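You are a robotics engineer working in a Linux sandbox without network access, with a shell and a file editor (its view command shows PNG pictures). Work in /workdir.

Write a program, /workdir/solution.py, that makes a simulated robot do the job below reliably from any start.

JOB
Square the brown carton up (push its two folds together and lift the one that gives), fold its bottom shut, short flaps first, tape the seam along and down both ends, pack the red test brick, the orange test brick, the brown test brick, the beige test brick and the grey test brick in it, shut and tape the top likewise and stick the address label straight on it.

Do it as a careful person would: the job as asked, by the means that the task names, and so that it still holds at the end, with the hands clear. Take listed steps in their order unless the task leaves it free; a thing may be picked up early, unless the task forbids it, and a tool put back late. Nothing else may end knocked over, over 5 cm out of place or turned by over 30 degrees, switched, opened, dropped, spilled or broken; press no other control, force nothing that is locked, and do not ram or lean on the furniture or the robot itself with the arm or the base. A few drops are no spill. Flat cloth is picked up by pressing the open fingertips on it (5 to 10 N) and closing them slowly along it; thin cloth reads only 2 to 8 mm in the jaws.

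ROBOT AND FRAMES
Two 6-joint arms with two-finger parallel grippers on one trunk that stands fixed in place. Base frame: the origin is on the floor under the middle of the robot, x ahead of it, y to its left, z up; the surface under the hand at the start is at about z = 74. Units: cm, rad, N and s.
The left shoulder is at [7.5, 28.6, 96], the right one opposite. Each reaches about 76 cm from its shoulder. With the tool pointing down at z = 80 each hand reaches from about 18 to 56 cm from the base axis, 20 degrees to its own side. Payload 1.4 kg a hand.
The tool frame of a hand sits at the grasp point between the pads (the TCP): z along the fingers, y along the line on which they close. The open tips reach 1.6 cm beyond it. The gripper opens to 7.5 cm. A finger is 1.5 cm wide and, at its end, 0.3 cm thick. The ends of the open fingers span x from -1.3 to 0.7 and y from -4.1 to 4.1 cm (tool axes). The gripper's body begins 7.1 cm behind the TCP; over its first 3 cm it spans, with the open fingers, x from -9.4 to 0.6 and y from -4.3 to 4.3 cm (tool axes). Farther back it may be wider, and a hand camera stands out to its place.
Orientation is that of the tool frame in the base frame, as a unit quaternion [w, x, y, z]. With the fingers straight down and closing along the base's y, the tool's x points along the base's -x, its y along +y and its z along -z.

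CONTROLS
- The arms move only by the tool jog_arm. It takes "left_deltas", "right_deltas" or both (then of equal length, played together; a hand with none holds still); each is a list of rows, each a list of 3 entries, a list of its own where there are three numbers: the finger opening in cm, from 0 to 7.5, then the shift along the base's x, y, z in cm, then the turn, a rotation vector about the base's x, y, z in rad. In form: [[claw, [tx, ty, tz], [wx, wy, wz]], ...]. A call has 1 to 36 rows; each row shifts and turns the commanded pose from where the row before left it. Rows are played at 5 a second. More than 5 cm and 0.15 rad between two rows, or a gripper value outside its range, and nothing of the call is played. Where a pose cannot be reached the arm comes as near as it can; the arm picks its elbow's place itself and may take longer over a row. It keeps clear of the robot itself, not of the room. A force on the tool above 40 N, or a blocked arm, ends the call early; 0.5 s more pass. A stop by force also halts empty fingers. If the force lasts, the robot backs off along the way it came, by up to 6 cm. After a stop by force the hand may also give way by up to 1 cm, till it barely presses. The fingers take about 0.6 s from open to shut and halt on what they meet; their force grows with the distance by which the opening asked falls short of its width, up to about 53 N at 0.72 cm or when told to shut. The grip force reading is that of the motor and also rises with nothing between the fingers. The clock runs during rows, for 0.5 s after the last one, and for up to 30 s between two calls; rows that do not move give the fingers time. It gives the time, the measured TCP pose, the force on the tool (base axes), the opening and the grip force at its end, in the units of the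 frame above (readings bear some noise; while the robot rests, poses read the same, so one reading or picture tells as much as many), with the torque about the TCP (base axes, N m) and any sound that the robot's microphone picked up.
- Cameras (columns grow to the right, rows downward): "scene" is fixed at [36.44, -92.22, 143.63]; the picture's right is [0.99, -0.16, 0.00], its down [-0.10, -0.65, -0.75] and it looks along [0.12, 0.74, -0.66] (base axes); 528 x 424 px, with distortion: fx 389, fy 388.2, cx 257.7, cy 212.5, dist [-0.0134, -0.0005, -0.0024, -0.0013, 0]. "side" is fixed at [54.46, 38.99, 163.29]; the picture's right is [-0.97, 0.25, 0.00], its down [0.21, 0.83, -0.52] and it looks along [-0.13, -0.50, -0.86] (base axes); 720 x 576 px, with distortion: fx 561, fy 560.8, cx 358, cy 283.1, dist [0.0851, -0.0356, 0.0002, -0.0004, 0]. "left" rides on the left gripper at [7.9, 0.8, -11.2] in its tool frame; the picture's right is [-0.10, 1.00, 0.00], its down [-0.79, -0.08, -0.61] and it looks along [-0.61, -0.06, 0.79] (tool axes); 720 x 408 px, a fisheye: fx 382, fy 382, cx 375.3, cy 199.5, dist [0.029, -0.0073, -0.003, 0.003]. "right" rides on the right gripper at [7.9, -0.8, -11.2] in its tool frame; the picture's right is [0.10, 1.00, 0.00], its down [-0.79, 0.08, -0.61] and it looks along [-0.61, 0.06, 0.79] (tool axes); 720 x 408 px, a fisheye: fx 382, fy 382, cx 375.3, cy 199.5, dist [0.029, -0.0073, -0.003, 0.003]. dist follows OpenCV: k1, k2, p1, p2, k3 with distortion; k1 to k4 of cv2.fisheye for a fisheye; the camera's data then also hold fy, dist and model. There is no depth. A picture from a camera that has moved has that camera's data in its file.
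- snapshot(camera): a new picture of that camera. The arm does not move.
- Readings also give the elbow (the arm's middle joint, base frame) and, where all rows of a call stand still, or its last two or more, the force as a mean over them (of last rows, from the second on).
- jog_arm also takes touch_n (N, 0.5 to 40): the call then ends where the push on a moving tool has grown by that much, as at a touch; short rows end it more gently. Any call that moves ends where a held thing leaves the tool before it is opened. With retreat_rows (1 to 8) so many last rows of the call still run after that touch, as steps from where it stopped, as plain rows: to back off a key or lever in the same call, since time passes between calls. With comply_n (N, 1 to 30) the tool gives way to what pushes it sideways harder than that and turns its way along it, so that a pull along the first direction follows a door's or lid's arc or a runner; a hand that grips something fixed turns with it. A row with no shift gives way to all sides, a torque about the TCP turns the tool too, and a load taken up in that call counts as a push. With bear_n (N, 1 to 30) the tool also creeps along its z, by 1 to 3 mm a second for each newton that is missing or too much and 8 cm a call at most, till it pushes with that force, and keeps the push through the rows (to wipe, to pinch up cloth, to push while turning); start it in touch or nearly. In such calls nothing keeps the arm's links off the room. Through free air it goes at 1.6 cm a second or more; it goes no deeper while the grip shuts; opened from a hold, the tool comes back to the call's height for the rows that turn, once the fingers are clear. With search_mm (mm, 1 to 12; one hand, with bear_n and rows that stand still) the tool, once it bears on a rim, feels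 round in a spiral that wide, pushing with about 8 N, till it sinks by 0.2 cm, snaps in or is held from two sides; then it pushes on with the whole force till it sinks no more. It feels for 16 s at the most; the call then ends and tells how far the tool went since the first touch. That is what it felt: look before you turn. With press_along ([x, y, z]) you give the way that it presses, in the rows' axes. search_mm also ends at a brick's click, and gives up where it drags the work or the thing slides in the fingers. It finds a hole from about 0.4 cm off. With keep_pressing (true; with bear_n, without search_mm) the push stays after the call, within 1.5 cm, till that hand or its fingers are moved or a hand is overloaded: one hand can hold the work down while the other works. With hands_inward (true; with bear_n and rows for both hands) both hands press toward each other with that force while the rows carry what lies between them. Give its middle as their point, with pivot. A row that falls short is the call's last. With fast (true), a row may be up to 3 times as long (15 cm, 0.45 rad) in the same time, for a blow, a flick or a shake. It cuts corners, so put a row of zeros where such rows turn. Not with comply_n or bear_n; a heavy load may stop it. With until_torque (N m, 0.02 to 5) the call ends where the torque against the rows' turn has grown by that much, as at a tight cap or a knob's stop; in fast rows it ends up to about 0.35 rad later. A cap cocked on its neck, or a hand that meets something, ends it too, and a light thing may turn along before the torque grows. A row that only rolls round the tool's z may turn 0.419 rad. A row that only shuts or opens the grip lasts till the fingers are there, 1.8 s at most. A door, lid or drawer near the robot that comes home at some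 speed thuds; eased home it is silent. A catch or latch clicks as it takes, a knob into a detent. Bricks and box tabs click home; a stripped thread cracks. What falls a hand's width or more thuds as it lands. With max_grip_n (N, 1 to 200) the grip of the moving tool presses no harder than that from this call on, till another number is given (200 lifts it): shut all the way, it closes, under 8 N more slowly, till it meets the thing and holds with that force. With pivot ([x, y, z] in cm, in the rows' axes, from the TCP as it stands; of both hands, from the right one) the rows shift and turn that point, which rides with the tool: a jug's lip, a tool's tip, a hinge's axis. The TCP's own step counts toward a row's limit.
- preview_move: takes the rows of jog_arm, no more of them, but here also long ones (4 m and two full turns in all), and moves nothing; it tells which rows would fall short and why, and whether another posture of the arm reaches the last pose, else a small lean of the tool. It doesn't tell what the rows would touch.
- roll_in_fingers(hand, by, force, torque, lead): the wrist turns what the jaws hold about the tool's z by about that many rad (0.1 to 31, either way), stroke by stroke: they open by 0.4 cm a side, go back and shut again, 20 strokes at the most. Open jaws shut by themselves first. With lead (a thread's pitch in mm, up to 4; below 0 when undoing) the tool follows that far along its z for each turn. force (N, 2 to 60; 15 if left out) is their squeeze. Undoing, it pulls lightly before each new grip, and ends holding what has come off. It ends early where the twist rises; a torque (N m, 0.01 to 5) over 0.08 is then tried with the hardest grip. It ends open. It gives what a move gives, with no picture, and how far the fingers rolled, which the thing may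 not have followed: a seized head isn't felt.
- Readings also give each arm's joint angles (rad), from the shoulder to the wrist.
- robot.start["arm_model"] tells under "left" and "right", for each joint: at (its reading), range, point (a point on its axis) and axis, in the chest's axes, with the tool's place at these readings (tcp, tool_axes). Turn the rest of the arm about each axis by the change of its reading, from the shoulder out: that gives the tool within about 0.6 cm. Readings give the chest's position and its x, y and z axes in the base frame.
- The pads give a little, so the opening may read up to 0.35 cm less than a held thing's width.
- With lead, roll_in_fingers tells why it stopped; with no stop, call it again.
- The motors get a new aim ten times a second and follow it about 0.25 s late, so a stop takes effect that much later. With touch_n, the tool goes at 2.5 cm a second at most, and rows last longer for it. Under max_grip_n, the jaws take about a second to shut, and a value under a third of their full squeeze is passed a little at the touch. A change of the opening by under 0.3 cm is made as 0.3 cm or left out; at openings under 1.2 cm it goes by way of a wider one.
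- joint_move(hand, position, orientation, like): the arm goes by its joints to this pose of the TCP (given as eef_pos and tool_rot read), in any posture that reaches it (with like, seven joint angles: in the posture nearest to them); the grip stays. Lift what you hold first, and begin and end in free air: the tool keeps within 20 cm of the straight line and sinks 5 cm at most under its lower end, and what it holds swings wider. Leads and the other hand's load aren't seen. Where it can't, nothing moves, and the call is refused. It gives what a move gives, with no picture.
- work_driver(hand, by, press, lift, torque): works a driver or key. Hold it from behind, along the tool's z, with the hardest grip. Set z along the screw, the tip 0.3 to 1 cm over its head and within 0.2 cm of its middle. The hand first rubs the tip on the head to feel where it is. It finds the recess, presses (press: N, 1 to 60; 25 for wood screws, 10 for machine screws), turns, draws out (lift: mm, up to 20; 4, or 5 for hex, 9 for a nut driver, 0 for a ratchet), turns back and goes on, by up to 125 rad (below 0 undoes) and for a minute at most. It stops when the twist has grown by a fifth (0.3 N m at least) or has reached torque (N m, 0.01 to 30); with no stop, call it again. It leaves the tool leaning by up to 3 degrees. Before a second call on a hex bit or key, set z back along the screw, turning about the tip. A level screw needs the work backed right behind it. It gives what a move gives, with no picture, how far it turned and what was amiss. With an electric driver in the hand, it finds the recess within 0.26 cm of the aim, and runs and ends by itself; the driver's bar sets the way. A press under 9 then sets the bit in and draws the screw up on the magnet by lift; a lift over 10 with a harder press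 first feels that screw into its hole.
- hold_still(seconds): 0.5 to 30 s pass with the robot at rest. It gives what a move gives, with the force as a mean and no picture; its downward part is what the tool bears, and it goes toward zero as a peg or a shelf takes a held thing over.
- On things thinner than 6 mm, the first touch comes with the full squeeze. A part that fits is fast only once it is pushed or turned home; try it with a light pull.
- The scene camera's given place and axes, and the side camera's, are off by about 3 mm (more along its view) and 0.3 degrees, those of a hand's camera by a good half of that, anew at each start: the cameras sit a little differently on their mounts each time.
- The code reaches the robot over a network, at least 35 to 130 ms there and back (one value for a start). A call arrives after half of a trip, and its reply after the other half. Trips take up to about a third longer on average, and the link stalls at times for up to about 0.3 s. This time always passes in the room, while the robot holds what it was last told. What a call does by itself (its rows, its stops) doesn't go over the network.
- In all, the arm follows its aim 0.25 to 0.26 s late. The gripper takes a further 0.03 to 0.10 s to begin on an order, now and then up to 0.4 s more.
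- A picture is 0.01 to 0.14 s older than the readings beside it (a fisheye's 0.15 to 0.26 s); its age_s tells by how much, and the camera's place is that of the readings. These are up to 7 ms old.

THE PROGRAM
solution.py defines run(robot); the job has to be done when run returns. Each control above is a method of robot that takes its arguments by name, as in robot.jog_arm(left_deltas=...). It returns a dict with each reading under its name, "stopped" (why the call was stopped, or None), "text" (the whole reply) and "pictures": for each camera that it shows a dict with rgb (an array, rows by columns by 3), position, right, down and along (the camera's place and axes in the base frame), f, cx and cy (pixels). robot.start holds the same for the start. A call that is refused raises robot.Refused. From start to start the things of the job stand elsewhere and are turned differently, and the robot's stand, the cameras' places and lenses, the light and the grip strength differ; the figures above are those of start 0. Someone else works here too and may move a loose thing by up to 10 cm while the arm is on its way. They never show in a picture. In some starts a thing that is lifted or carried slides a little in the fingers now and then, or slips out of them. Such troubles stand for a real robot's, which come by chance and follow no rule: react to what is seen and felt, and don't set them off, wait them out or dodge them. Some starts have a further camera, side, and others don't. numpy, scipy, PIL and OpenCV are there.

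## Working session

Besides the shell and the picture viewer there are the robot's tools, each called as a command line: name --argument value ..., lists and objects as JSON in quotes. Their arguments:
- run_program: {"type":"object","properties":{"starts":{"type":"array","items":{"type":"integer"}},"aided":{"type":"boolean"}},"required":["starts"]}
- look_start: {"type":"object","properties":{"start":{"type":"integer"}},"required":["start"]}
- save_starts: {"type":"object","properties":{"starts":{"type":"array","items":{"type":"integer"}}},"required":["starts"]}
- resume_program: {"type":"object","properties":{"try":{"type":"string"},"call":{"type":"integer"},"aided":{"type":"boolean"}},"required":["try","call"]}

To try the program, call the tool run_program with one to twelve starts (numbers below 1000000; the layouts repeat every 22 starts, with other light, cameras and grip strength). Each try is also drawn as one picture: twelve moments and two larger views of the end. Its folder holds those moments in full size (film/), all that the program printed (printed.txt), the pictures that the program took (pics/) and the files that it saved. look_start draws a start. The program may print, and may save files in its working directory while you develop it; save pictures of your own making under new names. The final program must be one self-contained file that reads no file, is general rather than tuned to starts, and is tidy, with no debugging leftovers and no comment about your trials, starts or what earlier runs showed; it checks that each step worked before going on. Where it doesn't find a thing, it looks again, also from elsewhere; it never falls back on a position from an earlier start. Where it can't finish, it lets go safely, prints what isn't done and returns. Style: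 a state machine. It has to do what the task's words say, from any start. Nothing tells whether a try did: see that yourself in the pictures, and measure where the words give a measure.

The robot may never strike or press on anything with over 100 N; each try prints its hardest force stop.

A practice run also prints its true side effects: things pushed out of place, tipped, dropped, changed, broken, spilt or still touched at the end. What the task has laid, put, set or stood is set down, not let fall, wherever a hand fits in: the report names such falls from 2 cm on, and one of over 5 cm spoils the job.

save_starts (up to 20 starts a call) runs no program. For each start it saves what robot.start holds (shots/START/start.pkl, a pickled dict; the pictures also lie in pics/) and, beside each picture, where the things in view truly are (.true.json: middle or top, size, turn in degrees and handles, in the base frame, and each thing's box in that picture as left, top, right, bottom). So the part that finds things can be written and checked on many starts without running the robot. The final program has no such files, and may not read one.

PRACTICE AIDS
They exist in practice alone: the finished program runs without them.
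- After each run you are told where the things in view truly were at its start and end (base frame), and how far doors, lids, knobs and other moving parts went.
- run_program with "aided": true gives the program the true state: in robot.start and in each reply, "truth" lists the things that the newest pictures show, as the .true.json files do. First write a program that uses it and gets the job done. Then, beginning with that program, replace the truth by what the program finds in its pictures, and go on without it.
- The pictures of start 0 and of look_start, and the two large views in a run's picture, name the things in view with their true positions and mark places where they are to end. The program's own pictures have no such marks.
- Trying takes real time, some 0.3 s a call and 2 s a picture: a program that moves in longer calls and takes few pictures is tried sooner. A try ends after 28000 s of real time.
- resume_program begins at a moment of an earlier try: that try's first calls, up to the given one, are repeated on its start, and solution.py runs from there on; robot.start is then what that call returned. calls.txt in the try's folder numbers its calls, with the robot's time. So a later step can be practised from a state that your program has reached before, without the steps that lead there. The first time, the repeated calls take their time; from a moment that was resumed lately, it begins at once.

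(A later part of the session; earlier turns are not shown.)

resume_program --try "070_start154" --call 481 --aided true

```text
start 154: the program ran to its end; ended at 1417 s after 171 calls; force stops 0; side effects: none; picture: runs/071_start154/film.png
truly, at the start (base frame, cm): brown carton middle [46.6, -28.2, 74.2], turned -61.0 degrees; test brick middle [32.8, -7.7, 75.6], turned -122.0 degrees; brown carton inside top [42.7, -30.3, 82.8], turned -61.0 degrees; test brick middle [44.5, -3.2, 75.6], turned -171.0 degrees; test brick middle [46.0, 20.8, 75.6], turned 151.0 degrees; test brick middle [36.4, 11.6, 75.6], turned -100.0 degrees; test brick middle [45.9, 7.2, 75.6], turned -55.0 degrees; address label middle [58.7, -6.2, 81.5], turned -91.0 degrees; brown carton left bottom flap middle [37.0, -29.4, 74.9], turned to 0.0 degrees (shut 90.0, open 0.0); brown carton front bottom flap middle [38.3, -32.7, 74.2], turned to 0.0 degrees (shut 90.0, open 0.0); brown carton left wall middle [44.9, -25.1, 74.9], turned to 2.0 degrees (shut 90.0, open 0.0); brown carton left top flap middle [52.8, -20.8, 74.9], turned to 0.0 degrees (shut 90.0, open 0.0); brown carton front top flap middle [54.8, -23.7, 74.2], turned to 0.0 degrees (shut 90.0, open 0.0); brown carton back bottom flap middle [46.5, -47.6, 75.2], turned to 0.0 degrees (shut 90.0, open 0.0); brown carton back wall middle [54.7, -43.1, 75.2], turned to 178.0 degrees (shut 90.0, open 0.0); brown carton right bottom flap middle [48.5, -50.5, 74.5], turned to -0.0 degrees (shut 90.0, open 0.0)
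truly, at the end (base frame, cm): brown carton middle [55.1, -20.6, 79.2], turned -64.0 degrees; test brick middle [55.5, -27.2, 76.3], turned 114.0 degrees; test brick middle [51.1, -29.3, 76.3], turned 109.0 degrees; test brick middle [46.0, -31.6, 76.3], turned 116.0 degrees; test brick middle [49.5, -18.9, 76.3], turned -65.0 degrees; test brick middle [43.4, -21.8, 76.3], turned -65.0 degrees; address label middle [51.6, -21.9, 84.5], turned -162.0 degrees; brown carton back top flap middle [43.6, -26.7, 84.3], turned to 89.9 degrees (shut 90.0, open 0.0); brown carton back wall middle [39.7, -28.6, 79.2], turned to 91.2 degrees (shut 90.0, open 0.0); brown carton right top flap middle [50.8, -31.7, 83.9], turned to 89.8 degrees (shut 90.0, open 0.0); brown carton right wall middle [52.8, -35.5, 79.2], turned to 88.8 degrees (shut 90.0, open 0.0); red tape gun middle [53.8, -67.0, 76.9], turned 30.0 degrees; brown carton front top flap middle [51.2, -22.5, 84.3], turned to 90.0 degrees (shut 90.0, open 0.0); brown carton left wall middle [42.0, -13.7, 79.2], turned to 88.8 degrees (shut 90.0, open 0.0)
truly, parts that move: brown carton left bottom flap turns from 90 (shut) to 0 (open) degrees: 0 at the start, 0 to 93.9 on the way, 89.7 at the end; brown carton front bottom flap turns from 90 (shut) to 0 (open) degrees: 0 at the start, 0 to 90.4 on the way, 90 at the end; brown carton left wall turns from 90 (shut) to 0 (open) degrees: 2 at the start, 2 to 88.8 on the way, 88.8 at the end; brown carton left top flap turns from 90 (shut) to 0 (open) degrees: 0 at the start, -0.1 to 133.2 on the way, 89.8 at the end; brown carton front top flap turns from 90 (shut) to 0 (open) degrees: 0 at the start, -14.6 to 90 on the way, 90 at the end; brown carton back bottom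 flap turns from 90 (shut) to 0 (open) degrees: 0 at the start, 0 to 90.3 on the way, 90 at the end; brown carton back wall turns from 90 (shut) to 0 (open) degrees: 178 at the start, 91.2 to 178 on the way, 91.2 at the end; brown carton right bottom flap turns from 90 (shut) to 0 (open) degrees: -0 at the start, -0 to 91.6 on the way, 89.7 at the end
```

```bash
cd /workdir && dev/ol 071_start154 260
```

```text
== long_flaps t1072 from #481 real 872
   look [(485, 'scene'), (486, 'right'), (487, 'left')] (True,) True 276/289 [ 46.8 -25.   25.8  93.1  -1.9  74.4  -0.4  83.3] moved [ 0.1  0.2 -0.5]
   TRUE #489 pinched 0.26 ftf -4; ltf 80; lw 88; rtf 77; carton [54.6, -20.7, 79.2] yaw -64.0 tilt 90
   TRUE #493 bridged ftf -3; ltf 108; lw 88; rtf 116; carton [54.6, -20.7, 79.2] yaw -64.0 tilt 90
   TRUE #495 started w0.26 ktf -4; ftf 57; ltf 108; lw 88; rtf 117; carton [54.7, -20.6, 79.2] yaw -63.0 tilt 90
   TRUE #500 follow [ 46.5 -25.2  25.4] tip [-2.1 -2.5  4.1] ktf 54; ftf 50; ltf 88; lw 89; rtf 88; carton [54.7, -20.6, 79.2] yaw -62.0 tilt 90
   TRUE #501 follow [ 46.7 -25.1  25.8] tip [-2.8 -2.6 -0.1] ktf 90; ftf 50; ltf 90; lw 89; rtf 90; carton [54.7, -20.6, 79.2] yaw -62.0 tilt 90
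   TRUE #502 far 72 ktf 90; ftf 78; ltf 90; lw 89; rtf 90; carton [54.7, -20.6, 79.2] yaw -62.0 tilt 90
   TRUE #504 opened ktf 90; ftf 51; ltf 90; lw 89; rtf 90; carton [54.7, -20.6, 79.2] yaw -62.0 tilt 90
#510 t1139 jog l p[ 44.7 -18.6  86.9] F[-3.  4.  6.] w4.03 stopped in row 5 (left hand): the arm was blocked (hand on something outside); the commanded pose is now the measured one
   TRUE #511 pressed ktf 88; ftf 86; ltf 90; lw 89; rtf 90; carton [54.7, -20.6, 79.2] yaw -62.0 tilt 90
   look [(514, 'scene'), (515, 'left'), (516, 'right')] (True,) True 225/237 [ 46.8 -25.   27.4  91.4  87.2  84.7  89.2  90. ] moved [0.1 0.1 1.6]
== tape t1146 from #516 real 1025
   look [(519, 'right')] gun_shape True 57/62 [ 42.9 -60.5  31.3] moved [-0.1 -0.3 -0.3]
   TRUE #529 gun fit [-0.05  0.09 -0.17 -0.78  0.11  1.52] 67/97 ktf 89; ftf 87; ltf 90; lw 89; carton [54.7, -20.6, 79.2] yaw -62.0 tilt 90; pe gun [58.6, -46.3, 99.1] yaw 116.0 tilt 90
   look [(527, 'scene'), (528, 'left'), (529, 'right')] (True,) True 207/223 [ 46.6 -24.9  27.4  91.6  84.2  84.2  81.9  64.9] moved [-0.2  0.1 -0. ]
   #530 roll [-15.6  -5.8 107. ] -> [ -0.1 -16.1  -6.3] rips 0 true [  0.5 -16.2  -6.8] h 106 axis [ 0.02 -0.  ] F [ 1. -0. -1.] box [ 0.5 -0. ] 1 left [-0.1  7.7  1.3]
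   #531 roll [-13.6  -5.8 107. ] -> [ -0.3 -13.6  -6.9] rips 0 true [ -0.3 -14.1  -7.4] h 107 axis [0.01 0.02] F [ 1. -6. -5.] box [ 0.5 -0. ] 1 left [-0.5  7.5  1. ]
   #532 roll [-13.6  -5.8 107. ] -> [ -0.8 -12.8  -6.8] rips 1 true [ -0.3 -14.   -7.4] h 107 axis [-0.02  0.  ] F [-3. -0. -3.] box [ 0.5 -0. ] 1 left [-0.5  7.5  1. ]
   #533 roll [-13.6  -0.3 107. ] -> [ -0.5 -13.5  -1.7] rips 3 true [ -0.1 -14.1  -2.5] h 104 axis [-0.02  0.  ] F [  2. -10.  -8.] box [ 0.5 -0.8] 1 left [-0.5  7.5  1. ]
   #534 roll [-13.6  -0.3 105. ] -> [ -0.4 -14.5  -1.4] rips 4 true [ -0.3 -14.1  -2. ] h 103 axis [ 0.01 -0.  ] F [ 3. -7. -4.] box [ 0.5 -0.8] 1 left [0.  7.7 1.2]
   #535 roll [-11.2   2.2  88. ] -> [  0.2 -11.6   2. ] rips 4 true [  0.2 -11.1   1.5] h 87 axis [ 0.02 -0.01] F [ 4. -7. -2.] box [ 0.5 -0.8] 1 left [0.  7.7 1.4]
   #536 roll [-11.2   1.4  86. ] -> [  0.6 -11.9   1.3] rips 5 true [  0.8 -11.5   1.4] h 85 axis [ 0.02 -0.04] F [-4.  3.  6.] box [ 0.5 -0.8] 1 left [-0.   7.8  1.2]
   #537 roll [-3.   1.4 80. ] -> [ 1.  -4.2  1.5] rips 7 true [ 0.9 -4.1  1.4] h 78 axis [ 0.03 -0.04] F [ 3. -5.  6.] box [ 0.5 -0.8] 1 left [-0.   7.8  1.2]
   #542 roll [11.4  1.4 42. ] -> [ 0.  10.8  0.9] rips 14 true [ 0.  10.3  1.7] h 39 axis [ 0.03 -0.04] F [-2. -5.  5.] box [ 0.5 -0.7] 1 left [ 5.2 10.4  1. ]
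   #543 roll [14.2 -0.8 40. ] -> [-0.  14.7 -2.6] rips 14 true [ 0.2 14.6 -2.3] h 40 axis [ 0.01 -0.03] F [-1. -0. -1.] box [ 0.5 -0.7] 1 left [ 5.1 10.5  1. ]
   #544 roll [13.6 -0.8 40. ] -> [-0.9 13.  -2.7] rips 14 true [-0.7 13.1 -2.3] h 38 axis [ 0.04 -0.01] F [-1.  1. -3.] box [ 0.5 -0.7] 1 left [ 5.1 10.6  1. ]
   #545 roll [13.6 -5.8 40. ] -> [-1.  12.8 -7.7] rips 17 true [-0.5 13.2 -7.4] h 39 axis [ 0.05 -0.03] F [-2.  5. -1.] box [ 0.5 -0.7] 1 left [ 5.1 10.6  1. ]
   #546 roll [13.6 -5.8 50. ] -> [ 0.4 14.  -6.6] rips 17 true [ 0.7 13.6 -6.6] h 50 axis [ 0.02 -0.05] F [ 3.  7. -7.] box [0.5 0.1] 1 left [ 5.1 10.6  1. ]
   TRUE #546 cut? Counter({'rip': 17, 'snap': 2}) ktf 90; ftf 90; ltf 90; lw 89; carton [54.7, -20.5, 79.2] yaw -62.0 tilt 90; pe gun [38.4, -7.9, 91.7] yaw -60.0 tilt 92
   #547 roll [14.  -5.8 45. ] -> [-0.3 14.5 -7.9] rips 17 true [-0.  13.7 -8. ] h 46 axis [ 0.02 -0.02] F [-3. -3. -4.] box [0.5 0.1] 1 left [ 5.1 10.6  1. ]
   #550 roll [19.5 -4.8 70. ] -> [-0.  20.3 -6. ] rips 17 true [-0.9 19.9 -6.3] h 71 axis [-0.02 -0.02] F [ 0. -1. -8.] box [ 0.8 -0.2] -1 left [17.1 43.2 14. ]
   #551 roll [19.5  9.  65. ] -> [-0.1 20.2  7.6] rips 17 true [-1.2 19.8  7.3] h 66 axis [-0.01 -0.02] F [-1. -2. -8.] box [ 0.8 -0.2] -1 left [17.2 43.3 14.1]
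   TRUE #551 rips Counter({'rip': 17, 'snap': 3}) ktf 90; ftf 90; ltf 90; lw 89; rtf 90; carton [55.2, -20.9, 79.2] yaw -64.0 tilt 90; pe gun [36.8, -6.6, 106.5] yaw -60.0 tilt 91
== stow_gun t1245 from #552 real 1218
   look [(560, 'right')] gun_shape True 57/62 [ 43.1 -60.6  34. ] moved [ 0.1 -0.   2.8]
== fetch_label t1264 from #560 real 1251
   look [(565, 'scene'), (566, 'left'), (567, 'right')] (True,) True 318/375 [ 47.2 -25.   25.5  92.4  92.5  85.8  90.   67.9] moved [ 0.6 -0.1 -1.9]
   TRUE #567 label way [ -1.  -10.    2.3   0. ] 1.81 ktf 90; ftf 90; ltf 90; lw 89; rtf 90; carton [55.2, -20.9, 79.2] yaw -64.0 tilt 90
   look [(571, 'left'), (572, 'scene')] label_shape True 73/75 [59.  -6.2 -1.3] moved [0.4 0.  0.2]
   TRUE #575 at label ktf 90; ftf 90; ltf 90; lw 89; rtf 90; carton [55.2, -20.9, 79.2] yaw -64.0 tilt 90
   TRUE #581 held label [ 1.48 -0.89  4.53 20.03] 38/106 ktf 90; ftf 90; ltf 90; lw 89; carton [55.2, -20.9, 79.2] yaw -64.0 tilt 90
== stick_label t1297 from #581 real 1300
   look [(584, 'scene'), (585, 'left'), (586, 'right')] (True,) True 249/295 [ 47.3 -25.1  25.6  92.3  92.1  85.   90.8  64.1] moved [ 0.1 -0.1  0.1]
   TRUE #589 held label [ 0.13 -0.86  5.39 22.04] 30/74 ktf 90; ftf 90; ltf 90; lw 89; rtf 90; carton [55.2, -20.9, 79.2] yaw -64.0 tilt 90
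   TRUE #589 travel left 1.2 via 0 ktf 90; ftf 90; ltf 90; lw 89; rtf 90; carton [55.2, -20.9, 79.2] yaw -64.0 tilt 90
   look [(592, 'scene'), (593, 'left'), (594, 'right')] (True,) True 246/293 [ 47.3 -25.1  25.6  92.3  92.1  84.8  90.5  63.7] moved [-0. -0. -0.]
   TRUE #597 held label [ 0.11 -0.74  8.36 21.45] 33/78 ktf 90; ftf 90; ltf 90; lw 89; rtf 90; carton [55.2, -20.9, 79.2] yaw -64.0 tilt 90
   TRUE #598 laid ktf 90; ftf 90; ltf 90; lw 89; rtf 90; carton [55.2, -20.9, 79.2] yaw -64.0 tilt 90
   TRUE #600 travel right 0.5 via 0 ktf 90; ftf 90; ltf 90; lw 89; rtf 90; carton [55.2, -20.9, 79.2] yaw -64.0 tilt 90
   TRUE #603 opened ktf 90; ftf 90; ltf 90; lw 89; rtf 90; carton [55.2, -20.9, 79.2] yaw -64.0 tilt 90
   TRUE #605 left off ktf 90; ftf 90; ltf 90; lw 89; rtf 90; carton [55.2, -20.9, 79.2] yaw -64.0 tilt 90
== rub_label t1330 from #607 real 1388
   look [(620, 'scene'), (621, 'left'), (622, 'right')] (True,) True 277/355 [ 47.1 -24.8  25.8  92.2  92.9  83.   90.6  82.1] moved [-0.2  0.3  0.3]
   TRUE #622 inspected ktf 90; ftf 90; ltf 90; lw 89; rtf 90; carton [55.1, -20.6, 79.2] yaw -64.0 tilt 90
   look [(623, 'scene'), (624, 'left'), (625, 'right')] stuck_label True 108/116 [ 51.  -22.4 -72.7] moved [ 0.1  0.6 -8.5]
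   TRUE #625 label on top [ 4.5  0.5 -8.5] ktf 90; ftf 90; ltf 90; lw 89; rtf 90; carton [55.1, -20.6, 79.2] yaw -64.0 tilt 90
== return_gun t1367 from #625 real 1455
   TRUE #625 gun home [0. 0. 0.] 1.5 ktf 90; ftf 90; ltf 90; lw 89; rtf 90; carton [55.1, -20.6, 79.2] yaw -64.0 tilt 90
   look [(627, 'right')] gun_shape True 62/71 [ 43.1 -60.8  33.5] moved [-0.  -0.3 -0.6]
   look [(636, 'right')] gun_shape True 56/72 [ 56.1 -65.1  29. ] moved [ 1.1 -0.7 -7.4]
return_gun: the tape gun is not back at its place
== return_gun t1388 from #636 real 1481
   TRUE #636 gun home [0. 0. 0.] 1.5 ktf 90; ftf 90; ltf 90; lw 89; rtf 90; carton [55.1, -20.6, 79.2] yaw -64.0 tilt 90
   look [(640, 'right')] gun_shape True 53/68 [ 56.  -64.9  29.3] moved [-0.2  0.1  0.3]
   look [(650, 'right')] gun_shape True 56/72 [ 55.8 -65.2  29.3] moved [ 0.8 -0.8 -7.1]
== END done #650
The carton is packed, taped and labelled.
```

View /workdir/runs/071_start154/film.png

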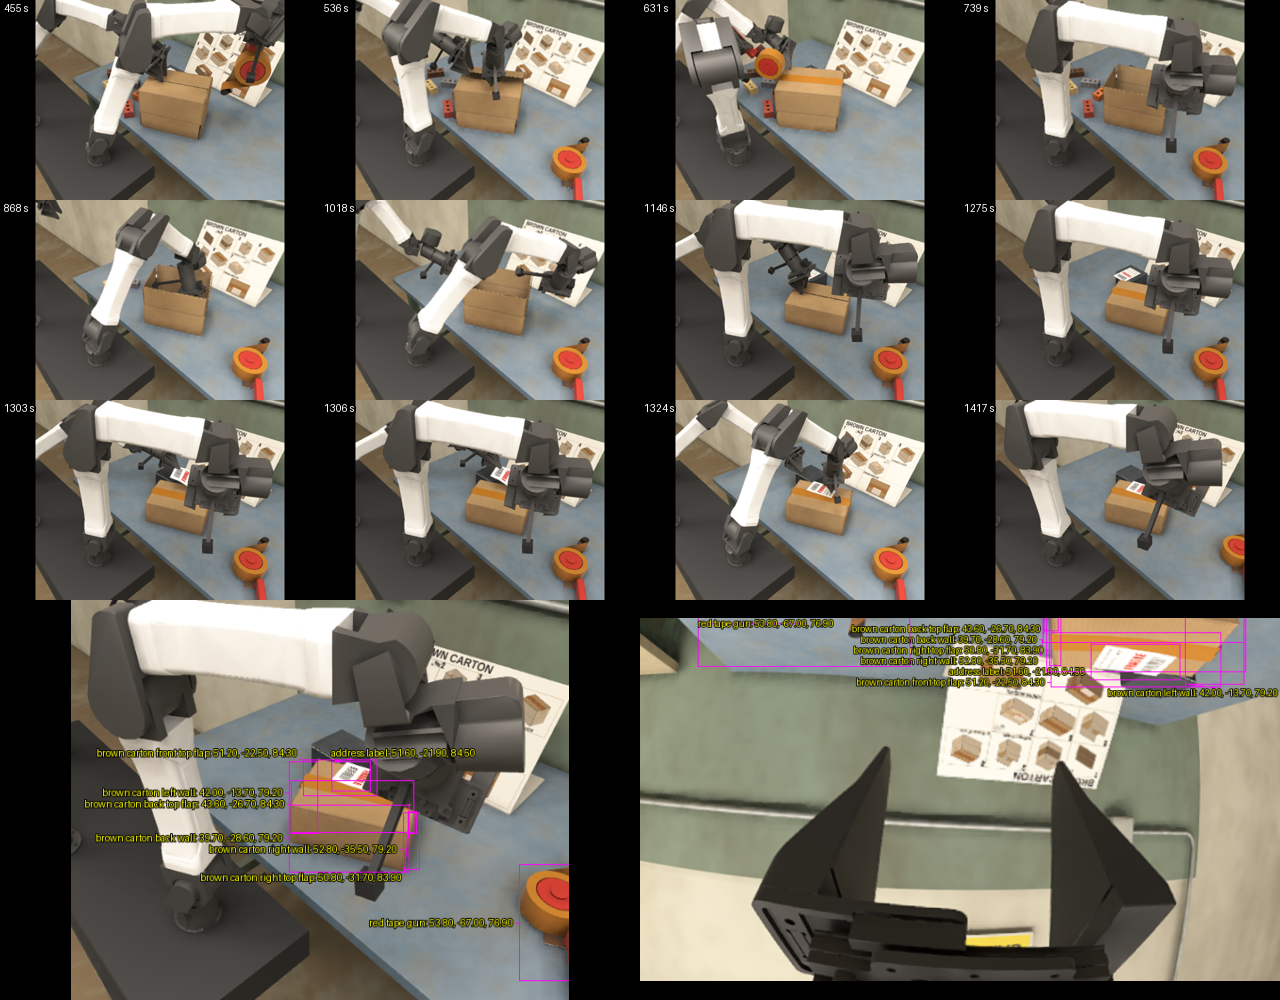

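```bash
cd /workdir && ls runs/071_start154/pics | tail -60 | tr '\n' ' '; cat dev/sheet.py; cat src/c_shapes.py
```

```text
633_left.json 633_left.png 636_scene.json 636_scene.png 637_left.json 637_left.png 638_right.json 638_right.png 641_scene.json 641_scene.png 642_left.json 642_left.png 643_right.json 643_right.png 644_scene.json 644_scene.png 645_left.json 645_left.png 646_right.json 646_right.png 649_scene.json 649_scene.png 650_left.json 650_left.png 651_right.json 651_right.png 652_scene.json 652_scene.png 653_left.json 653_left.png 654_right.json 654_right.png 656_scene.json 656_scene.png 657_left.json 657_left.png 661_scene.json 661_scene.png 663_scene.json 663_scene.png 677_scene.json 677_scene.png 678_left.json 678_left.png 679_right.json 679_right.png 680_scene.json 680_scene.png 681_left.json 681_left.png 682_right.json 682_right.png 684_right.json 684_right.png 693_right.json 693_right.png 697_right.json 697_right.png 707_right.json 707_right.png import sys,glob,os
from PIL import Image, ImageDraw
def sheet(files,out,cols=3,w=660,rot=False):
    ims=[]
    for f in files:
        im=Image.open(f).convert('RGB')
        if rot and ('left' in f or 'right' in f): im=im.rotate(180)
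        im=im.resize((w,int(im.height*w/im.width)),Image.LANCZOS)
        d=ImageDraw.Draw(im); d.rectangle((0,0,110,13),fill=(0,0,0)); d.text((2,1),os.path.basename(f)[:-4],fill=(255,255,0)); ims.append(im)
    rows=[ims[i:i+cols] for i in range(0,len(ims),cols)]
    H=sum(max(i.height for i in r) for r in rows); sh=Image.new('RGB',(w*cols,H)); y=0
    for r in rows:
        for k,i in enumerate(r): sh.paste(i,(k*w,y))
        y+=max(i.height for i in r)
    sh.save(out)
if __name__=='__main__':
    import argparse
    a=argparse.ArgumentParser(); a.add_argument('files',nargs='+'); a.add_argument('-o',default='/workdir/tmp/s.png'); a.add_argument('-c',type=int,default=3); a.add_argument('-w',type=int,default=560); a.add_argument('-r',action='store_true')
    a=a.parse_args(); sheet(a.files,a.o,a.c,a.w,a.r)


# Colours as the logarithms of red over green and green over blue, lit and shaded, with the range of the
# logarithm of brightness. All are taken relative to the table, which cancels the light and the camera's cast.
COLOURS = {
    "card": ((0.29, 0.39), (0.36, 0.50), (-1.0, 0.6)),
    "red": ((0.70, 0.22), (0.95, 0.29), (-1.4, 0.1)),
    "orange": ((0.58, 0.52), (0.69, 0.74), (-1.2, 0.3)),
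    "brown": ((0.33, 0.25), (0.45, 0.35), (-1.4, -0.1)),
    "beige": ((0.22, 0.39), (0.26, 0.48), (-0.7, 0.6)),
    "grey": ((0.11, 0.09), (0.10, 0.07), (-0.9, 0.3)),
    "white": ((0.06, 0.04), (0.14, 0.12), (0.35, 1.2)),
    "plastic": ((0.75, 0.05), (1.25, 0.25), (-1.0, 0.5)),
    "tape": ((0.38, 0.55), (0.62, 1.00), (-1.0, 0.5)),
    "hole": (None, None, (-9, -0.8)),
}


def likeness(features, colour):
    """From 0 to 1: how well pixels (brightness and two colour ratios) match a colour."""
    lit, shaded, (dark, bright) = COLOURS[colour]
    miss = (np.maximum(dark - features[..., 0], 0) + np.maximum(features[..., 0] - bright, 0)) ** 2 / 0.2 ** 2
    if lit:
        span, off = np.float32(shaded) - np.float32(lit), features[..., 1:] - np.float32(lit)
        off = off - np.clip(off @ span / (span @ span), 0, 1)[..., None] * span
        miss = miss + (off ** 2).sum(-1) / (0.045 + 0.1 * math.hypot(*lit)) ** 2
    return np.exp(-0.5 * miss ** 1.5)


class Prism:
    """A convex outline, counter-clockwise in the x-y plane, drawn out along z; it keeps points along its edges."""

    def __init__(self, outline, low, high, colour, spacing=0.8):
        outline = np.array(outline, float)
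        n = len(outline)
        sides = np.roll(outline, -1, 0) - outline
        normals = np.array([unit((dy, -dx, 0)) for dx, dy in sides])
        self.normals = np.vstack([normals, -Z, Z])
        self.offsets = np.r_[(normals[:, :2] * outline).sum(1), -low, high]
        self.corners = np.array([(*p, z) for z in (low, high) for p in outline])
        self.colour = colour
        edges = [(i + k * n, (i + 1) % n + k * n, i, n + k) for i in range(n) for k in (0, 1)]
        edges += [(i, i + n, i, (i - 1) % n) for i in range(n) if high - low > spacing]
        marks = []
        for a, b, *faces in edges:
            a, b = self.corners[a], self.corners[b]
            count = max(1, round(np.linalg.norm(b - a) / spacing))
            marks += [(*(a + (k + 0.5) / count * (b - a)), *unit(b - a), *faces) for k in range(count)]
        marks = np.array(marks)
        self.points, self.ways, self.faces = marks[:, :3], marks[:, 3:6], marks[:, 6:].astype(int)

    def contour(self, eye):
        """The edge points on the outline as seen from a place, and the way out across it at each."""
        front = (self.normals @ eye > self.offsets)[self.faces]
        keep = front[:, 0] != front[:, 1]
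        points = self.points[keep]
        out = np.cross(self.ways[keep], points - eye)
        out *= np.sign((out * self.normals[self.faces[keep]].sum(1)).sum(1))[:, None]
        return points, out / np.maximum(np.linalg.norm(out, axis=1), 1e-9)[:, None]

    def hit(self, eye, points):
        """At what fraction of the way from the eye to each point the ray enters; infinite where it misses."""
        rates = (points - eye) @ self.normals.T
        at = (self.offsets - self.normals @ eye) / np.where(np.abs(rates) < 1e-9, 1e-9, rates)
        enter, leave = np.where(rates < 0, at, 0).max(1), np.where(rates < 0, np.inf, at).min(1)
        return np.where(enter < leave, enter, np.inf)


def slab(xs, ys, zs, colour, spacing=0.8):
    return Prism([(xs[0], ys[0]), (xs[1], ys[0]), (xs[1], ys[1]), (xs[0], ys[1])], *zs, colour, spacing)


def disc(x, y, radius, zs, colour, sides=24):
    angles = np.linspace(0, 2 * np.pi, sides, endpoint=False)
    return Prism(np.c_[x + radius * np.cos(angles), y + radius * np.sin(angles)], *zs, colour, 1.5)


# The carton's frame lies in the middle of its upper opening: x across the seam and away from the robot, y along it.
LENGTH, WIDTH, WALL, FLAP, BOARD = 24.7, 17.7, 10.1, 8.6, 0.35
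SHORT, LONG = 12.2, 8.7  # from the middle to the hinges of the short and the long flaps
SKIN = (-BOARD / 2, BOARD / 2)
WALLS = (slab(SKIN, (-12.2, 12.2), (-WALL, 0), "card", 1.0), slab(SKIN, (-8.7, 8.7), (0.3 - WALL, -0.3), "card", 1.0))
FLAPS = (slab(SKIN, (-11.9, 11.9), (0, FLAP), "card", 1.0), slab(SKIN, (-8.2, 8.2), (0, FLAP), "card", 1.0))
SPREAD, SHUT = (0, 0, 0, 0), (90, 90, 90, 90)


def carton(pose, upper, lower, angle=90):
    """The carton's panels; its flaps' angles go far, left, near, right, and angle is that between its walls."""
    across = 17 * (turn(Z, angle) @ -Y)
    near_left, near_right = vec(-8.5, 12, 0), vec(-8.5, -12, 0)
    corners = (near_right + across, near_left + across, near_left, near_right)
    parts = []
    for i in range(4):
        a, b = corners[i], corners[(i + 1) % 4]
        out = unit(np.cross(b - a, Z))
        wall = pose * Pose((a + b) / 2 + BOARD / 2 * out, frame(Z, out))
        sunk = BOARD * (i % 2)
        parts += [(wall, WALLS[i % 2]), (wall * Pose(-sunk * Z, turn(Y, -upper[i])), FLAPS[i % 2]),
                  (wall * Pose((sunk - WALL) * Z, turn(Y, 180 + lower[i])), FLAPS[i % 2])]
    return parts


LYING = Pose((-WALL / 2, 0, WIDTH / 2), turn(Y, -90))  # the carton's frame above the middle of the wall it lies on

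BRICK = vec(9.0, 4.2, 3.2)
BRICK_COLOURS = ("red", "orange", "brown", "beige", "grey")
BRICK_BODIES = {c: slab(*np.outer(BRICK, (-0.5, 0.5)), c, 0.6) for c in BRICK_COLOURS}
BRICK_HOLES = [disc(x, 0, 0.7, (1.58, 1.62), "hole", 10) for x in (-2.6, 0, 2.6)]


def brick(pose, colour):
    return [(pose, part) for part in (BRICK_BODIES[colour], *BRICK_HOLES)]


# The gun's frame lies in its roller: x from the handle towards the roller, y towards the roll.
ROLLER, ROLL, BALANCE = 1.2, vec(-10.45, 5.9, 0), vec(-12, 5, 0)
HANDLE = [(a * x, a * y) for a in (1, -1) for x, y in ((1.05, -1.3), (1.05, 1.3), (0.75, 1.6), (-0.75, 1.6))]
GUN = [(Pose((0, 3.2, 0), frame(X, Y)), Prism(HANDLE, -29.2, -16.6, "plastic")),
       (Pose(ROLL), disc(0, 0, 5.33, (-2.4, 2.5), "tape")), (Pose(ROLL), disc(0, 0, 3.6, (2.5, 2.55), "plastic")),
       (Pose(), disc(0, 0, ROLLER, (2.5, 2.6), "hole", 12))]

LABEL = slab((-5.7, 5.7), (-3.8, 3.8), (-0.02, 0.02), "white")
LABEL_HEIGHT, FEEDER = 7.5, vec(11.8, 12, 7.5)


def gun_lying(x, y, yaw):
    """The gun on its side with the middle of its roll at a place on the table."""
    return level((x, y, TABLE + 2.9), yaw) * Pose(-ROLL)


def on_table(numbers, height=0.0):
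    return level((*numbers[:2], TABLE + height), numbers[2])


def flat_shape(numbers):
    return carton(on_table(numbers) * LYING, SPREAD, SPREAD, 2)


def tube_shape(numbers):
    """The carton lying with both ends open; the fourth number is the angle between its walls."""
    return carton(on_table(numbers) * LYING, SPREAD, SPREAD, numbers[3])


def rim(taped, numbers):
    """The frame of the standing carton, which rests on its taped bottom or else on the edges of its open flaps."""
    return on_table(numbers, WALL + (BOARD if taped else FLAP))


def standing_shape(taped, numbers):
    """After the place and the angle between the walls come the angles of the upper flaps."""
    return carton(rim(taped, numbers) * Pose((0, 8.5 * math.cos(math.radians(numbers[3])), 0)), numbers[4:], SHUT if taped else SPREAD, numbers[3])


def brick_shape(colour, numbers):
    return brick(on_table(numbers, BRICK[2] / 2), colour)


def gun_shape(numbers):
    return [(gun_lying(*numbers) * pose, part) for pose, part in GUN]


def label_shape(numbers):
    return [(on_table(numbers, LABEL_HEIGHT), LABEL)]
```

```bash
cd /workdir && cat src/d_eyes.py
```

```text
class Fitted:
    """Counts the outline points that the latest fit had in view, and those that lay on an edge."""

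    seen = matched = 0

    def sure(self, count, share=0.55):
        return self.matched >= count and self.matched >= share * self.seen


class Thing(Fitted):
    """Something in the pictures: shape(numbers) lists its prisms with their poses, and x, y and yaw come first."""

    def __init__(self, shape, numbers, spread=(), hinges=()):
        self.shape, self.numbers = shape, np.array(numbers, float)
        self.hinges = hinges  # which of the numbers are angles of folds, to be found anywhere between open and shut
        self.spread = np.r_[np.tile((10, 10, 30), len(numbers) > len(spread)), spread]
        self.expected = self.numbers.copy()

    def parts(self):
        return self.shape(self.numbers)


class Shot(Fitted):
    """A picture in terms of brightness and colour ratios, with the camera that took it and what the arms hide."""

    def __init__(self, name, picture, rig):
        self.name, self.picture = name, picture
        self.given = Pose(picture["position"], np.column_stack([picture[k] for k in ("right", "down", "along")]))
        self.joints = {h: rig.joints(h) for h in HANDS}
        self.widths = {h: rig.width(h) for h in HANDS}
        self.wobble = np.zeros(6)
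        logs = np.log(cv2.GaussianBlur(np.float32(picture["rgb"]), (0, 0), 0.7) + 8)
        self.features = np.dstack([logs.mean(2), logs[..., 0] - logs[..., 1], logs[..., 1] - logs[..., 2]])
        self.pose = self.free = None
        self.maps = {}

    def place(self, error, wobble):
        """Where the camera truly was, given its calibration and this picture's own small error."""
        pose = self.given
        if self.name in HANDS:
            arm, joints = Arm(self.name, error[6:]), self.joints[self.name]
            pose = arm.chain(joints + arm.offsets)[0] * NOMINAL[self.name].chain(joints)[0].inv() * pose
        return pose * nudge(error[:6] + wobble)

    def project(self, points):
        local = (np.asarray(points, np.float32) - np.float32(self.pose.p)) @ np.float32(self.pose.R)
        x, y, z = np.moveaxis(local, -1, 0)
        lens = self.picture
        k = [float(v) for v in lens.get("dist", np.zeros(5))]
        if lens.get("model") == "fisheye":
            r = np.hypot(x, y) + 1e-9
            t = np.minimum(np.arctan2(r, z), 1.5)
            s = t * t
            gain = t * (1 + s * (k[0] + s * (k[1] + s * (k[2] + s * k[3])))) / r
            x, y = x * gain, y * gain
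        else:
            z = np.maximum(z, 0.9 * np.hypot(x, y) + 1e-6)
            x, y = x / z, y / z
            s = x * x + y * y
            gain = 1 + s * (k[0] + s * (k[1] + s * k[4]))
            x, y = (x * gain + 2 * k[2] * x * y + k[3] * (s + 2 * x * x), y * gain + k[2] * (s + 2 * y * y) + 2 * k[3] * x * y)
        return np.float32(np.stack([lens["f"] * x + lens["cx"], lens.get("fy", lens["f"]) * y + lens["cy"]], -1) - 0.5)

    def scale(self, points):
        """Pixels per cm at these points."""
        return self.picture["f"] / np.linalg.norm(np.asarray(points) - self.pose.p, axis=-1)

    @staticmethod
    def sample(image, pixels):
        """The image at a grid of pixels; zero outside it."""
        return cv2.remap(image, np.float32(pixels), None, cv2.INTER_LINEAR)

    def mask_arms(self):
        free = np.ones(self.features.shape[:2], np.float32)
        for hand, arm in ARMS.items():
            balls = arm_balls(hand, arm.chain(self.joints[hand] + arm.offsets)[0], self.widths[hand])
            own = hand == self.name
            balls = balls[self.pose.inv()(balls[:, :3])[:, 2] > (2 if own else 0)]
            radii = (balls[:, 3] + (0.35 if own else 1.0)) * self.scale(balls[:, :3])
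            for (u, v), radius in zip(self.project(balls[:, :3]), radii):
                cv2.circle(free, (int(u), int(v)), int(radius), 0, -1)
        free[:2], free[-2:], free[:, :2], free[:, -2:] = 0, 0, 0, 0
        self.free = free

    def table_colour(self):
        spots = self.project(np.dstack([*np.mgrid[34:70:1.5, -70:40:1.5], np.full((24, 74), TABLE)]))
        values = self.sample(self.features, spots)[self.sample(self.free, spots) > 0.99]
        warmth = values[:, 1] + values[:, 2]
        return np.median(values[warmth < np.quantile(warmth, 0.35)], 0)

    def like(self, colour):
        if colour not in self.maps:
            self.maps[colour] = np.float32(likeness(self.features, colour))
        return self.maps[colour]

    def outline(self, parts, others=()):
        """For each prism, the points in view at which its colour ends: its index, points in its frame, ways out."""
        eye = self.pose.p
        found = [prism.contour(pose.inv()(eye)) for pose, prism in parts]
        owner = np.concatenate([np.full(len(points), i) for i, (points, _) in enumerate(found)])
        local = np.vstack([points for points, _ in found])
        points = np.vstack([pose(points) for (pose, _), (points, _) in zip(parts, found)])
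        out = np.vstack([out @ pose.R.T for (pose, _), (_, out) in zip(parts, found)])
        colours = np.array([prism.colour for _, prism in parts])[owner]
        near = 1 - 0.4 / np.linalg.norm(points - eye, axis=1)
        keep = np.ones(len(points), bool)
        for i, (pose, prism) in enumerate([*parts, *others]):
            back = pose.inv()
            beside = prism.hit(back(eye), back(points + 0.25 * out))
            keep &= np.where((colours == prism.colour) & (i < len(parts)), np.isinf(beside), beside > near) | (owner == i)
            keep &= (prism.hit(back(eye), back(points)) > near) | (owner == i) | (colours == "hole")
        return owner[keep], local[keep], points[keep], out[keep]

    def edges(self, parts, others, reach):
        """Looks across the outline, within reach cm, for the step from each prism's colour to another.

        Gives the points (prism's index, own frame), the normals in the picture, the offsets found and their weights."""
        owner, local, points, out = self.outline(parts, others)
        pixels = self.project(points)
        normals = self.project(points + 0.2 * out) - pixels
        normals /= np.maximum(np.linalg.norm(normals, axis=1), 1e-6)[:, None]
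        keep = self.sample(self.free, pixels[None])[0] > 0.99 if len(pixels) else np.zeros(0, bool)
        owner, local, points, pixels, normals = (a[keep] for a in (owner, local, points, pixels, normals))
        if not len(owner):
            return None
        span = np.maximum(reach * self.scale(points), 2.0)
        steps = np.arange(-math.ceil(span.max()) - 3, math.ceil(span.max()) + 3.1, 0.5)
        lines = pixels[:, None] + steps[:, None] * normals[:, None]
        profile, free = self.sample(self.features, lines), self.sample(self.free, lines) > 0.99
        like = np.zeros(free.shape)
        for i in np.unique(owner):
            like[owner == i] = likeness(profile[owner == i], parts[i][1].colour)
        change = np.linalg.norm((profile[:, 7:-3] - profile[:, 3:-7]) * (0.5, 1, 1), axis=2)
        inside, outside = np.maximum(like[:, :-10], like[:, 2:-8]), like[:, 10:]
        quality = np.sqrt(np.minimum(change, 1) * inside * (1 - 0.85 * outside)) * free[:, :-10] * free[:, 10:]
        peaks = change >= np.maximum(np.roll(change, 1, 1), np.roll(change, -1, 1))
        best = (quality * peaks * np.exp(-0.5 * (steps[5:-5] / span[:, None]) ** 2))[:, 1:-1].argmax(1) + 1
        rows = np.arange(len(best))
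        before, at, after = (change[rows, best + k] for k in (-1, 0, 1))
        offsets = steps[5:-5][best] + np.clip(0.25 * (before - after) / (before - 2 * at + after - 1e-6), -0.5, 0.5)
        return owner, local, normals, offsets, np.clip((quality[rows, best] - 0.12) / 0.15, 0, 1)

    def probes(self, parts, depth, others=()):
        """Pairs of points just within and just outside the outline, by colour."""
        owner, _, points, out = self.outline(parts, others)
        colours = np.array([prism.colour for _, prism in parts])[owner]
        depths = np.where(colours == "hole", 0.6, depth)[:, None]
        return {c: ((points - depths * out)[colours == c], (points + depths * out)[colours == c]) for c in set(colours)}

    def agreement(self, probes, shifts):
        """How well the probes match the picture, for each of many shifts of them."""
        total = np.zeros(len(shifts))
        for colour, pair in probes.items():
            inner, outer = (self.project(np.float32(p[::2]) + np.float32(shifts)[:, None]) for p in pair)
            free = self.sample(self.free, inner) * self.sample(self.free, outer)
            total += (free * (self.sample(self.like(colour), inner) - self.sample(self.like(colour), outer) - 0.2)).sum(1)
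        return total


class Eyes:
    """Takes pictures, finds things in them, and calibrates the cameras and the arms' joints against each other."""

    FIXED = vec(0.25, 0.25, 0.4, 0.25, 0.25, 0.25)  # how far off a camera may sit, in cm and degrees
    RIDING = np.r_[0.15, 0.15, 0.2, 0.15, 0.15, 0.15, 0.6, 0.6, 0.6, 4, 2.5, 2.5, 0.6, 0.6, 0.6]  # then the arm's own errors
    WOBBLE = vec(0.15, 0.15, 0.15, 0.25, 0.25, 0.25)

    def __init__(self, robot, rig):
        self.robot, self.rig = robot, rig
        self.fixed = [name for name in robot.start["pictures"] if name not in HANDS]
        self.errors = {name: np.zeros(15 if name in HANDS else 6) for name in (*self.fixed, *HANDS)}
        self.tints = {}

    def shoot(self, *names):
        return [self.develop(name, self.robot.snapshot(camera=name)["pictures"][name]) for name in names]

    def develop(self, name, picture):
        shot = Shot(name, picture, self.rig)
        shot.pose = shot.place(self.errors[name], shot.wobble)
        shot.mask_arms()
        if name not in self.tints:
            self.tints[name] = shot.table_colour()
        shot.features -= self.tints[name]
        return shot

    def search(self, thing, shots, reach, spin, step=1.0, others=()):
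        """Moves a thing to where its outline matches best on a grid of places and turns. Gives the score."""
        along = np.arange(-reach, reach + 1e-6, step)
        shifts = np.array([(x, y, 0) for x in along for y in along])
        size = np.ptp(np.vstack([pose(prism.corners) for pose, prism in thing.parts()]), axis=0).max()
        best = (-np.inf,)
        for yaw in np.linspace(-spin, spin, 2 * math.ceil(math.radians(spin) * size / 2 / step / 1.3) + 1):
            numbers = thing.numbers.copy()
            numbers[2] += yaw
            parts = thing.shape(numbers)
            scores = sum(shot.agreement(shot.probes(parts, 0.3 + step / 2, others), shifts) for shot in shots)
            numbers[:2] += shifts[scores.argmax(), :2]
            if scores.max() > best[0]:
                best = (scores.max(), numbers)
        thing.numbers = best[1]
        return best[0]

    def unfold(self, thing, shots, others=()):
        """Turns each of a thing's folds to the angle at which its outline matches best."""
        shifts = np.array([(x, y, 0) for x in (-0.7, 0, 0.7) for y in (-0.7, 0, 0.7)])

        def score(index, angle):
            parts = thing.shape(np.where(np.arange(len(thing.numbers)) == index, angle, thing.numbers))
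            total = sum(shot.agreement(shot.probes(parts, 0.8, others), shifts) for shot in shots).max()
            return total - min(abs(angle - thing.expected[index]) / 5, 4)

        for index in thing.hinges:
            thing.numbers[index] = thing.expected[index] = max((thing.numbers[index], *range(2, 99, 6)), key=partial(score, index))

    def fit(self, things, shots, reaches=(1.2, 0.8, 0.5, 0.3, 0.3), calibrate=(), loose=1.0, others=(), moving=True):
        """Adjusts things, each picture's own error and the cameras named till the outlines lie on the edges seen."""
        blocks = [(t.numbers, t.expected, t.spread if moving else t.spread * 1e-4) for t in things]
        blocks += [(s.wobble, 0, self.WOBBLE * (loose if s.name in HANDS else 0.3)) for s in shots]
        blocks += [(self.errors[name], 0, self.RIDING if name in HANDS else self.FIXED) for name in calibrate]
        ends = np.cumsum([len(block[0]) for block in blocks])
        slots = [slice(end - len(block[0]), end) for end, block in zip(ends, blocks)]
        for reach in reaches:
            shapes = [[t.shape(t.numbers + d) for d in 0.05 * np.eye(len(t.numbers) + 1, len(t.numbers), -1)] for t in things]
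            rows, offsets, weights, sigmas, whose = [], [], [], [], []
            for j, shot in enumerate(shots):
                error = self.errors[shot.name]
                shot.pose = shot.place(error, shot.wobble)
                cameras = [(slots[len(things) + j], [shot.pose * nudge(d) for d in 0.05 * np.eye(6)])]
                if shot.name in calibrate:
                    cameras += [(slots[len(things) + len(shots) + calibrate.index(shot.name)],
                                 [shot.place(error + d, shot.wobble) for d in 0.05 * np.eye(len(error))])]
                for i, variants in enumerate(shapes):
                    rest = [part for k, v in enumerate(shapes) if k != i for part in v[0]]
                    found = shot.edges(variants[0], [*rest, *others], reach)
                    if found is None:
                        continue
                    owner, local, normals, offset, weight = found
                    points, *moved = (np.einsum("nij,nj->ni", np.array([pose.R for pose, _ in parts])[owner], local)
                                      + np.array([pose.p for pose, _ in parts])[owner] for parts in variants)
                    pixels = shot.project(points)
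                    slope = np.stack([((shot.project(points + 0.1 * d) - pixels) * normals).sum(1) / 0.1 for d in np.eye(3)], 1)
                    row = np.zeros((len(points), ends[-1]))
                    for slot, places in [(slots[i], moved)] + [(s, [(shot.pose * p.inv())(points) for p in poses]) for s, poses in cameras]:
                        row[:, slot] = np.stack([((place - points) * slope).sum(1) / 0.05 for place in places], 1)
                    rows.append(row)
                    offsets.append(offset)
                    weights.append(weight)
                    sigmas.append(np.hypot(0.6, 0.1 * shot.scale(points)))
                    whose.append(np.full((len(points), 2), (i, j)))
            for item in (*things, *shots):
                item.seen = item.matched = 0
            if not rows:
                return
            rows, (offsets, weights, sigmas, whose) = np.vstack(rows), map(np.concatenate, (offsets, weights, sigmas, whose))
            prior = 1 / np.concatenate([block[2] for block in blocks]) ** 2
            pull = np.concatenate([block[1] - block[0] for block in blocks])
            step = np.zeros(ends[-1])
            for slack in (1 + 3 * reach, 1 + 2 * reach, 1 + reach, 1.3):
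                w = weights / sigmas ** 2 / (1 + ((offsets - rows @ step) / sigmas / slack) ** 2) ** 2
                step = np.linalg.solve(rows.T @ (rows * w[:, None]) + np.diag(prior), rows.T @ (w * offsets) + prior * pull)
            for (values, _, _), slot in zip(blocks, slots):
                values += step[slot]
            good = (weights > 0.3) & (np.abs(offsets - rows @ step) < 2.2 * sigmas)
            for column, items in zip(whose.T, (things, shots)):
                for i, item in enumerate(items):
                    item.seen, item.matched = int((column == i).sum()), int(good[column == i].sum())
        for shot in shots:
            shot.pose = shot.place(self.errors[shot.name], shot.wobble)

    def spots(self, colour, shots, region, height, size, count):
        """The likeliest places of a patch of colour, about size cm wide, at a height over a region of the table."""
        grid = np.mgrid[region[0]:region[1]:0.5, region[2]:region[3]:0.5]
        points = np.dstack([*grid, np.full(grid.shape[1:], height)])
        free = [shot.sample(shot.free, shot.project(points)) for shot in shots]
        votes = sum(f * shot.sample(shot.like(colour), shot.project(points)) for f, shot in zip(free, shots)) / (sum(free) + 0.3)
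        votes = cv2.GaussianBlur(votes, (0, 0), size * 0.7) - 0.6 * cv2.GaussianBlur(votes, (0, 0), size * 2.5)
        peaks = np.argwhere((votes == cv2.dilate(votes, np.ones((7, 7)))) & (votes > 0.06))
        return [points[i, j, :2] for i, j in sorted(peaks, key=lambda p: -votes[p[0], p[1]])[:count]]

    def best(self, candidates, shots, reach, spin, step=1.0, others=(), unfold=True):
        """Of several guesses at a thing, the one that the pictures bear out best, fitted to them."""
        if not candidates:
            return None
        thing = max(candidates, key=lambda t: self.search(t, shots, reach, spin, step, others))
        if thing.hinges and unfold:
            self.unfold(thing, shots, others)
            self.search(thing, shots, 1.5, 3, 0.75, others)
        thing.expected[:3] = thing.numbers[:3]
        self.fit([thing], shots, others=others)
        return thing

    def refind(self, thing, shots, count, others=(), wide=12, unfold=True):
        """Fits a thing to new pictures, near where it was or else farther off. Tells whether it was found."""
        before, fits = thing.numbers.copy(), []
        for reach, spin, step in ((1.5, 6, 0.75), (wide, 5 * wide, 1.0)):
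            thing.numbers, thing.expected = before.copy(), before.copy()
            self.best([thing], shots, reach, spin, step, others, unfold)
            if thing.sure(count, 0.75):
                return True
            if thing.sure(count):
                fits.append((thing.matched, thing.numbers))
        thing.numbers = max(fits, key=lambda fit: fit[0])[1] if fits else before
        return bool(fits)

    def align(self, shot, things):
        """Finds where a hand's camera, not yet calibrated, stood towards things whose places are known."""
        parts = [part for thing in things for part in thing.parts()]
        along = np.arange(-6, 6.1, 0.75)
        shifts = np.array([(x, y, 0) for x in along for y in along])
        start, best = shot.place(self.errors[shot.name], np.zeros(6)), (-np.inf,)
        centre = np.r_[(start.p + start.R[:, 2] * 25)[:2], TABLE]
        for angle, rise in itertools.product((-5, 0, 5), (-2, 0, 2)):
            shot.pose = start.turned(turn(Z, angle), centre).shifted(rise * Z)
            scores = shot.agreement(shot.probes(parts, 0.8), shifts)
            if scores.max() > best[0]:
                best = (scores.max(), shot.pose.shifted(-shifts[scores.argmax()]))
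        change = start.inv() * best[1]
        shot.wobble = np.r_[change.p, np.degrees(rotvec(change.R))]
        self.fit(things, [shot], (2.0, 1.5, 1.2, 0.8), loose=25, moving=False)

    def calibrate(self, things, shots):
        """Works out the errors of the cameras and arms from pictures of things that the fixed cameras have found."""
        for shot in shots:
            if shot.name in HANDS:
                self.align(shot, things)
        self.fit(things, shots, (1.0, 0.6, 0.4), loose=25)
        good = [shot for shot in shots if shot.name not in HANDS or shot.sure(60, 0.6)]
        self.fit(things, good, (0.5, 0.5), calibrate=tuple(self.errors))
        for shot in shots:
            shot.wobble[:] = 0
        self.fit(things, shots, (1.0, 0.6, 0.4, 0.3), calibrate=tuple(self.errors))
        for hand in HANDS:
            self.rig.calibrate(hand, self.errors[hand][6:])
        for shot in shots:
            shot.mask_arms()
        return all(sum(shot.name == hand and shot.sure(60, 0.65) for shot in shots) >= 3 for hand in HANDS)
```

```bash
cd /workdir && P=runs/071_start154/pics; python3 dev/sheet.py $P/636_scene.png $P/637_left.png $P/638_right.png $P/652_scene.png $P/653_left.png $P/654_right.png $P/656_scene.png $P/657_left.png $P/661_scene.png $P/680_scene.png $P/681_left.png $P/682_right.png -c 3 -w 600 -r
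```

```text
(no output)
```

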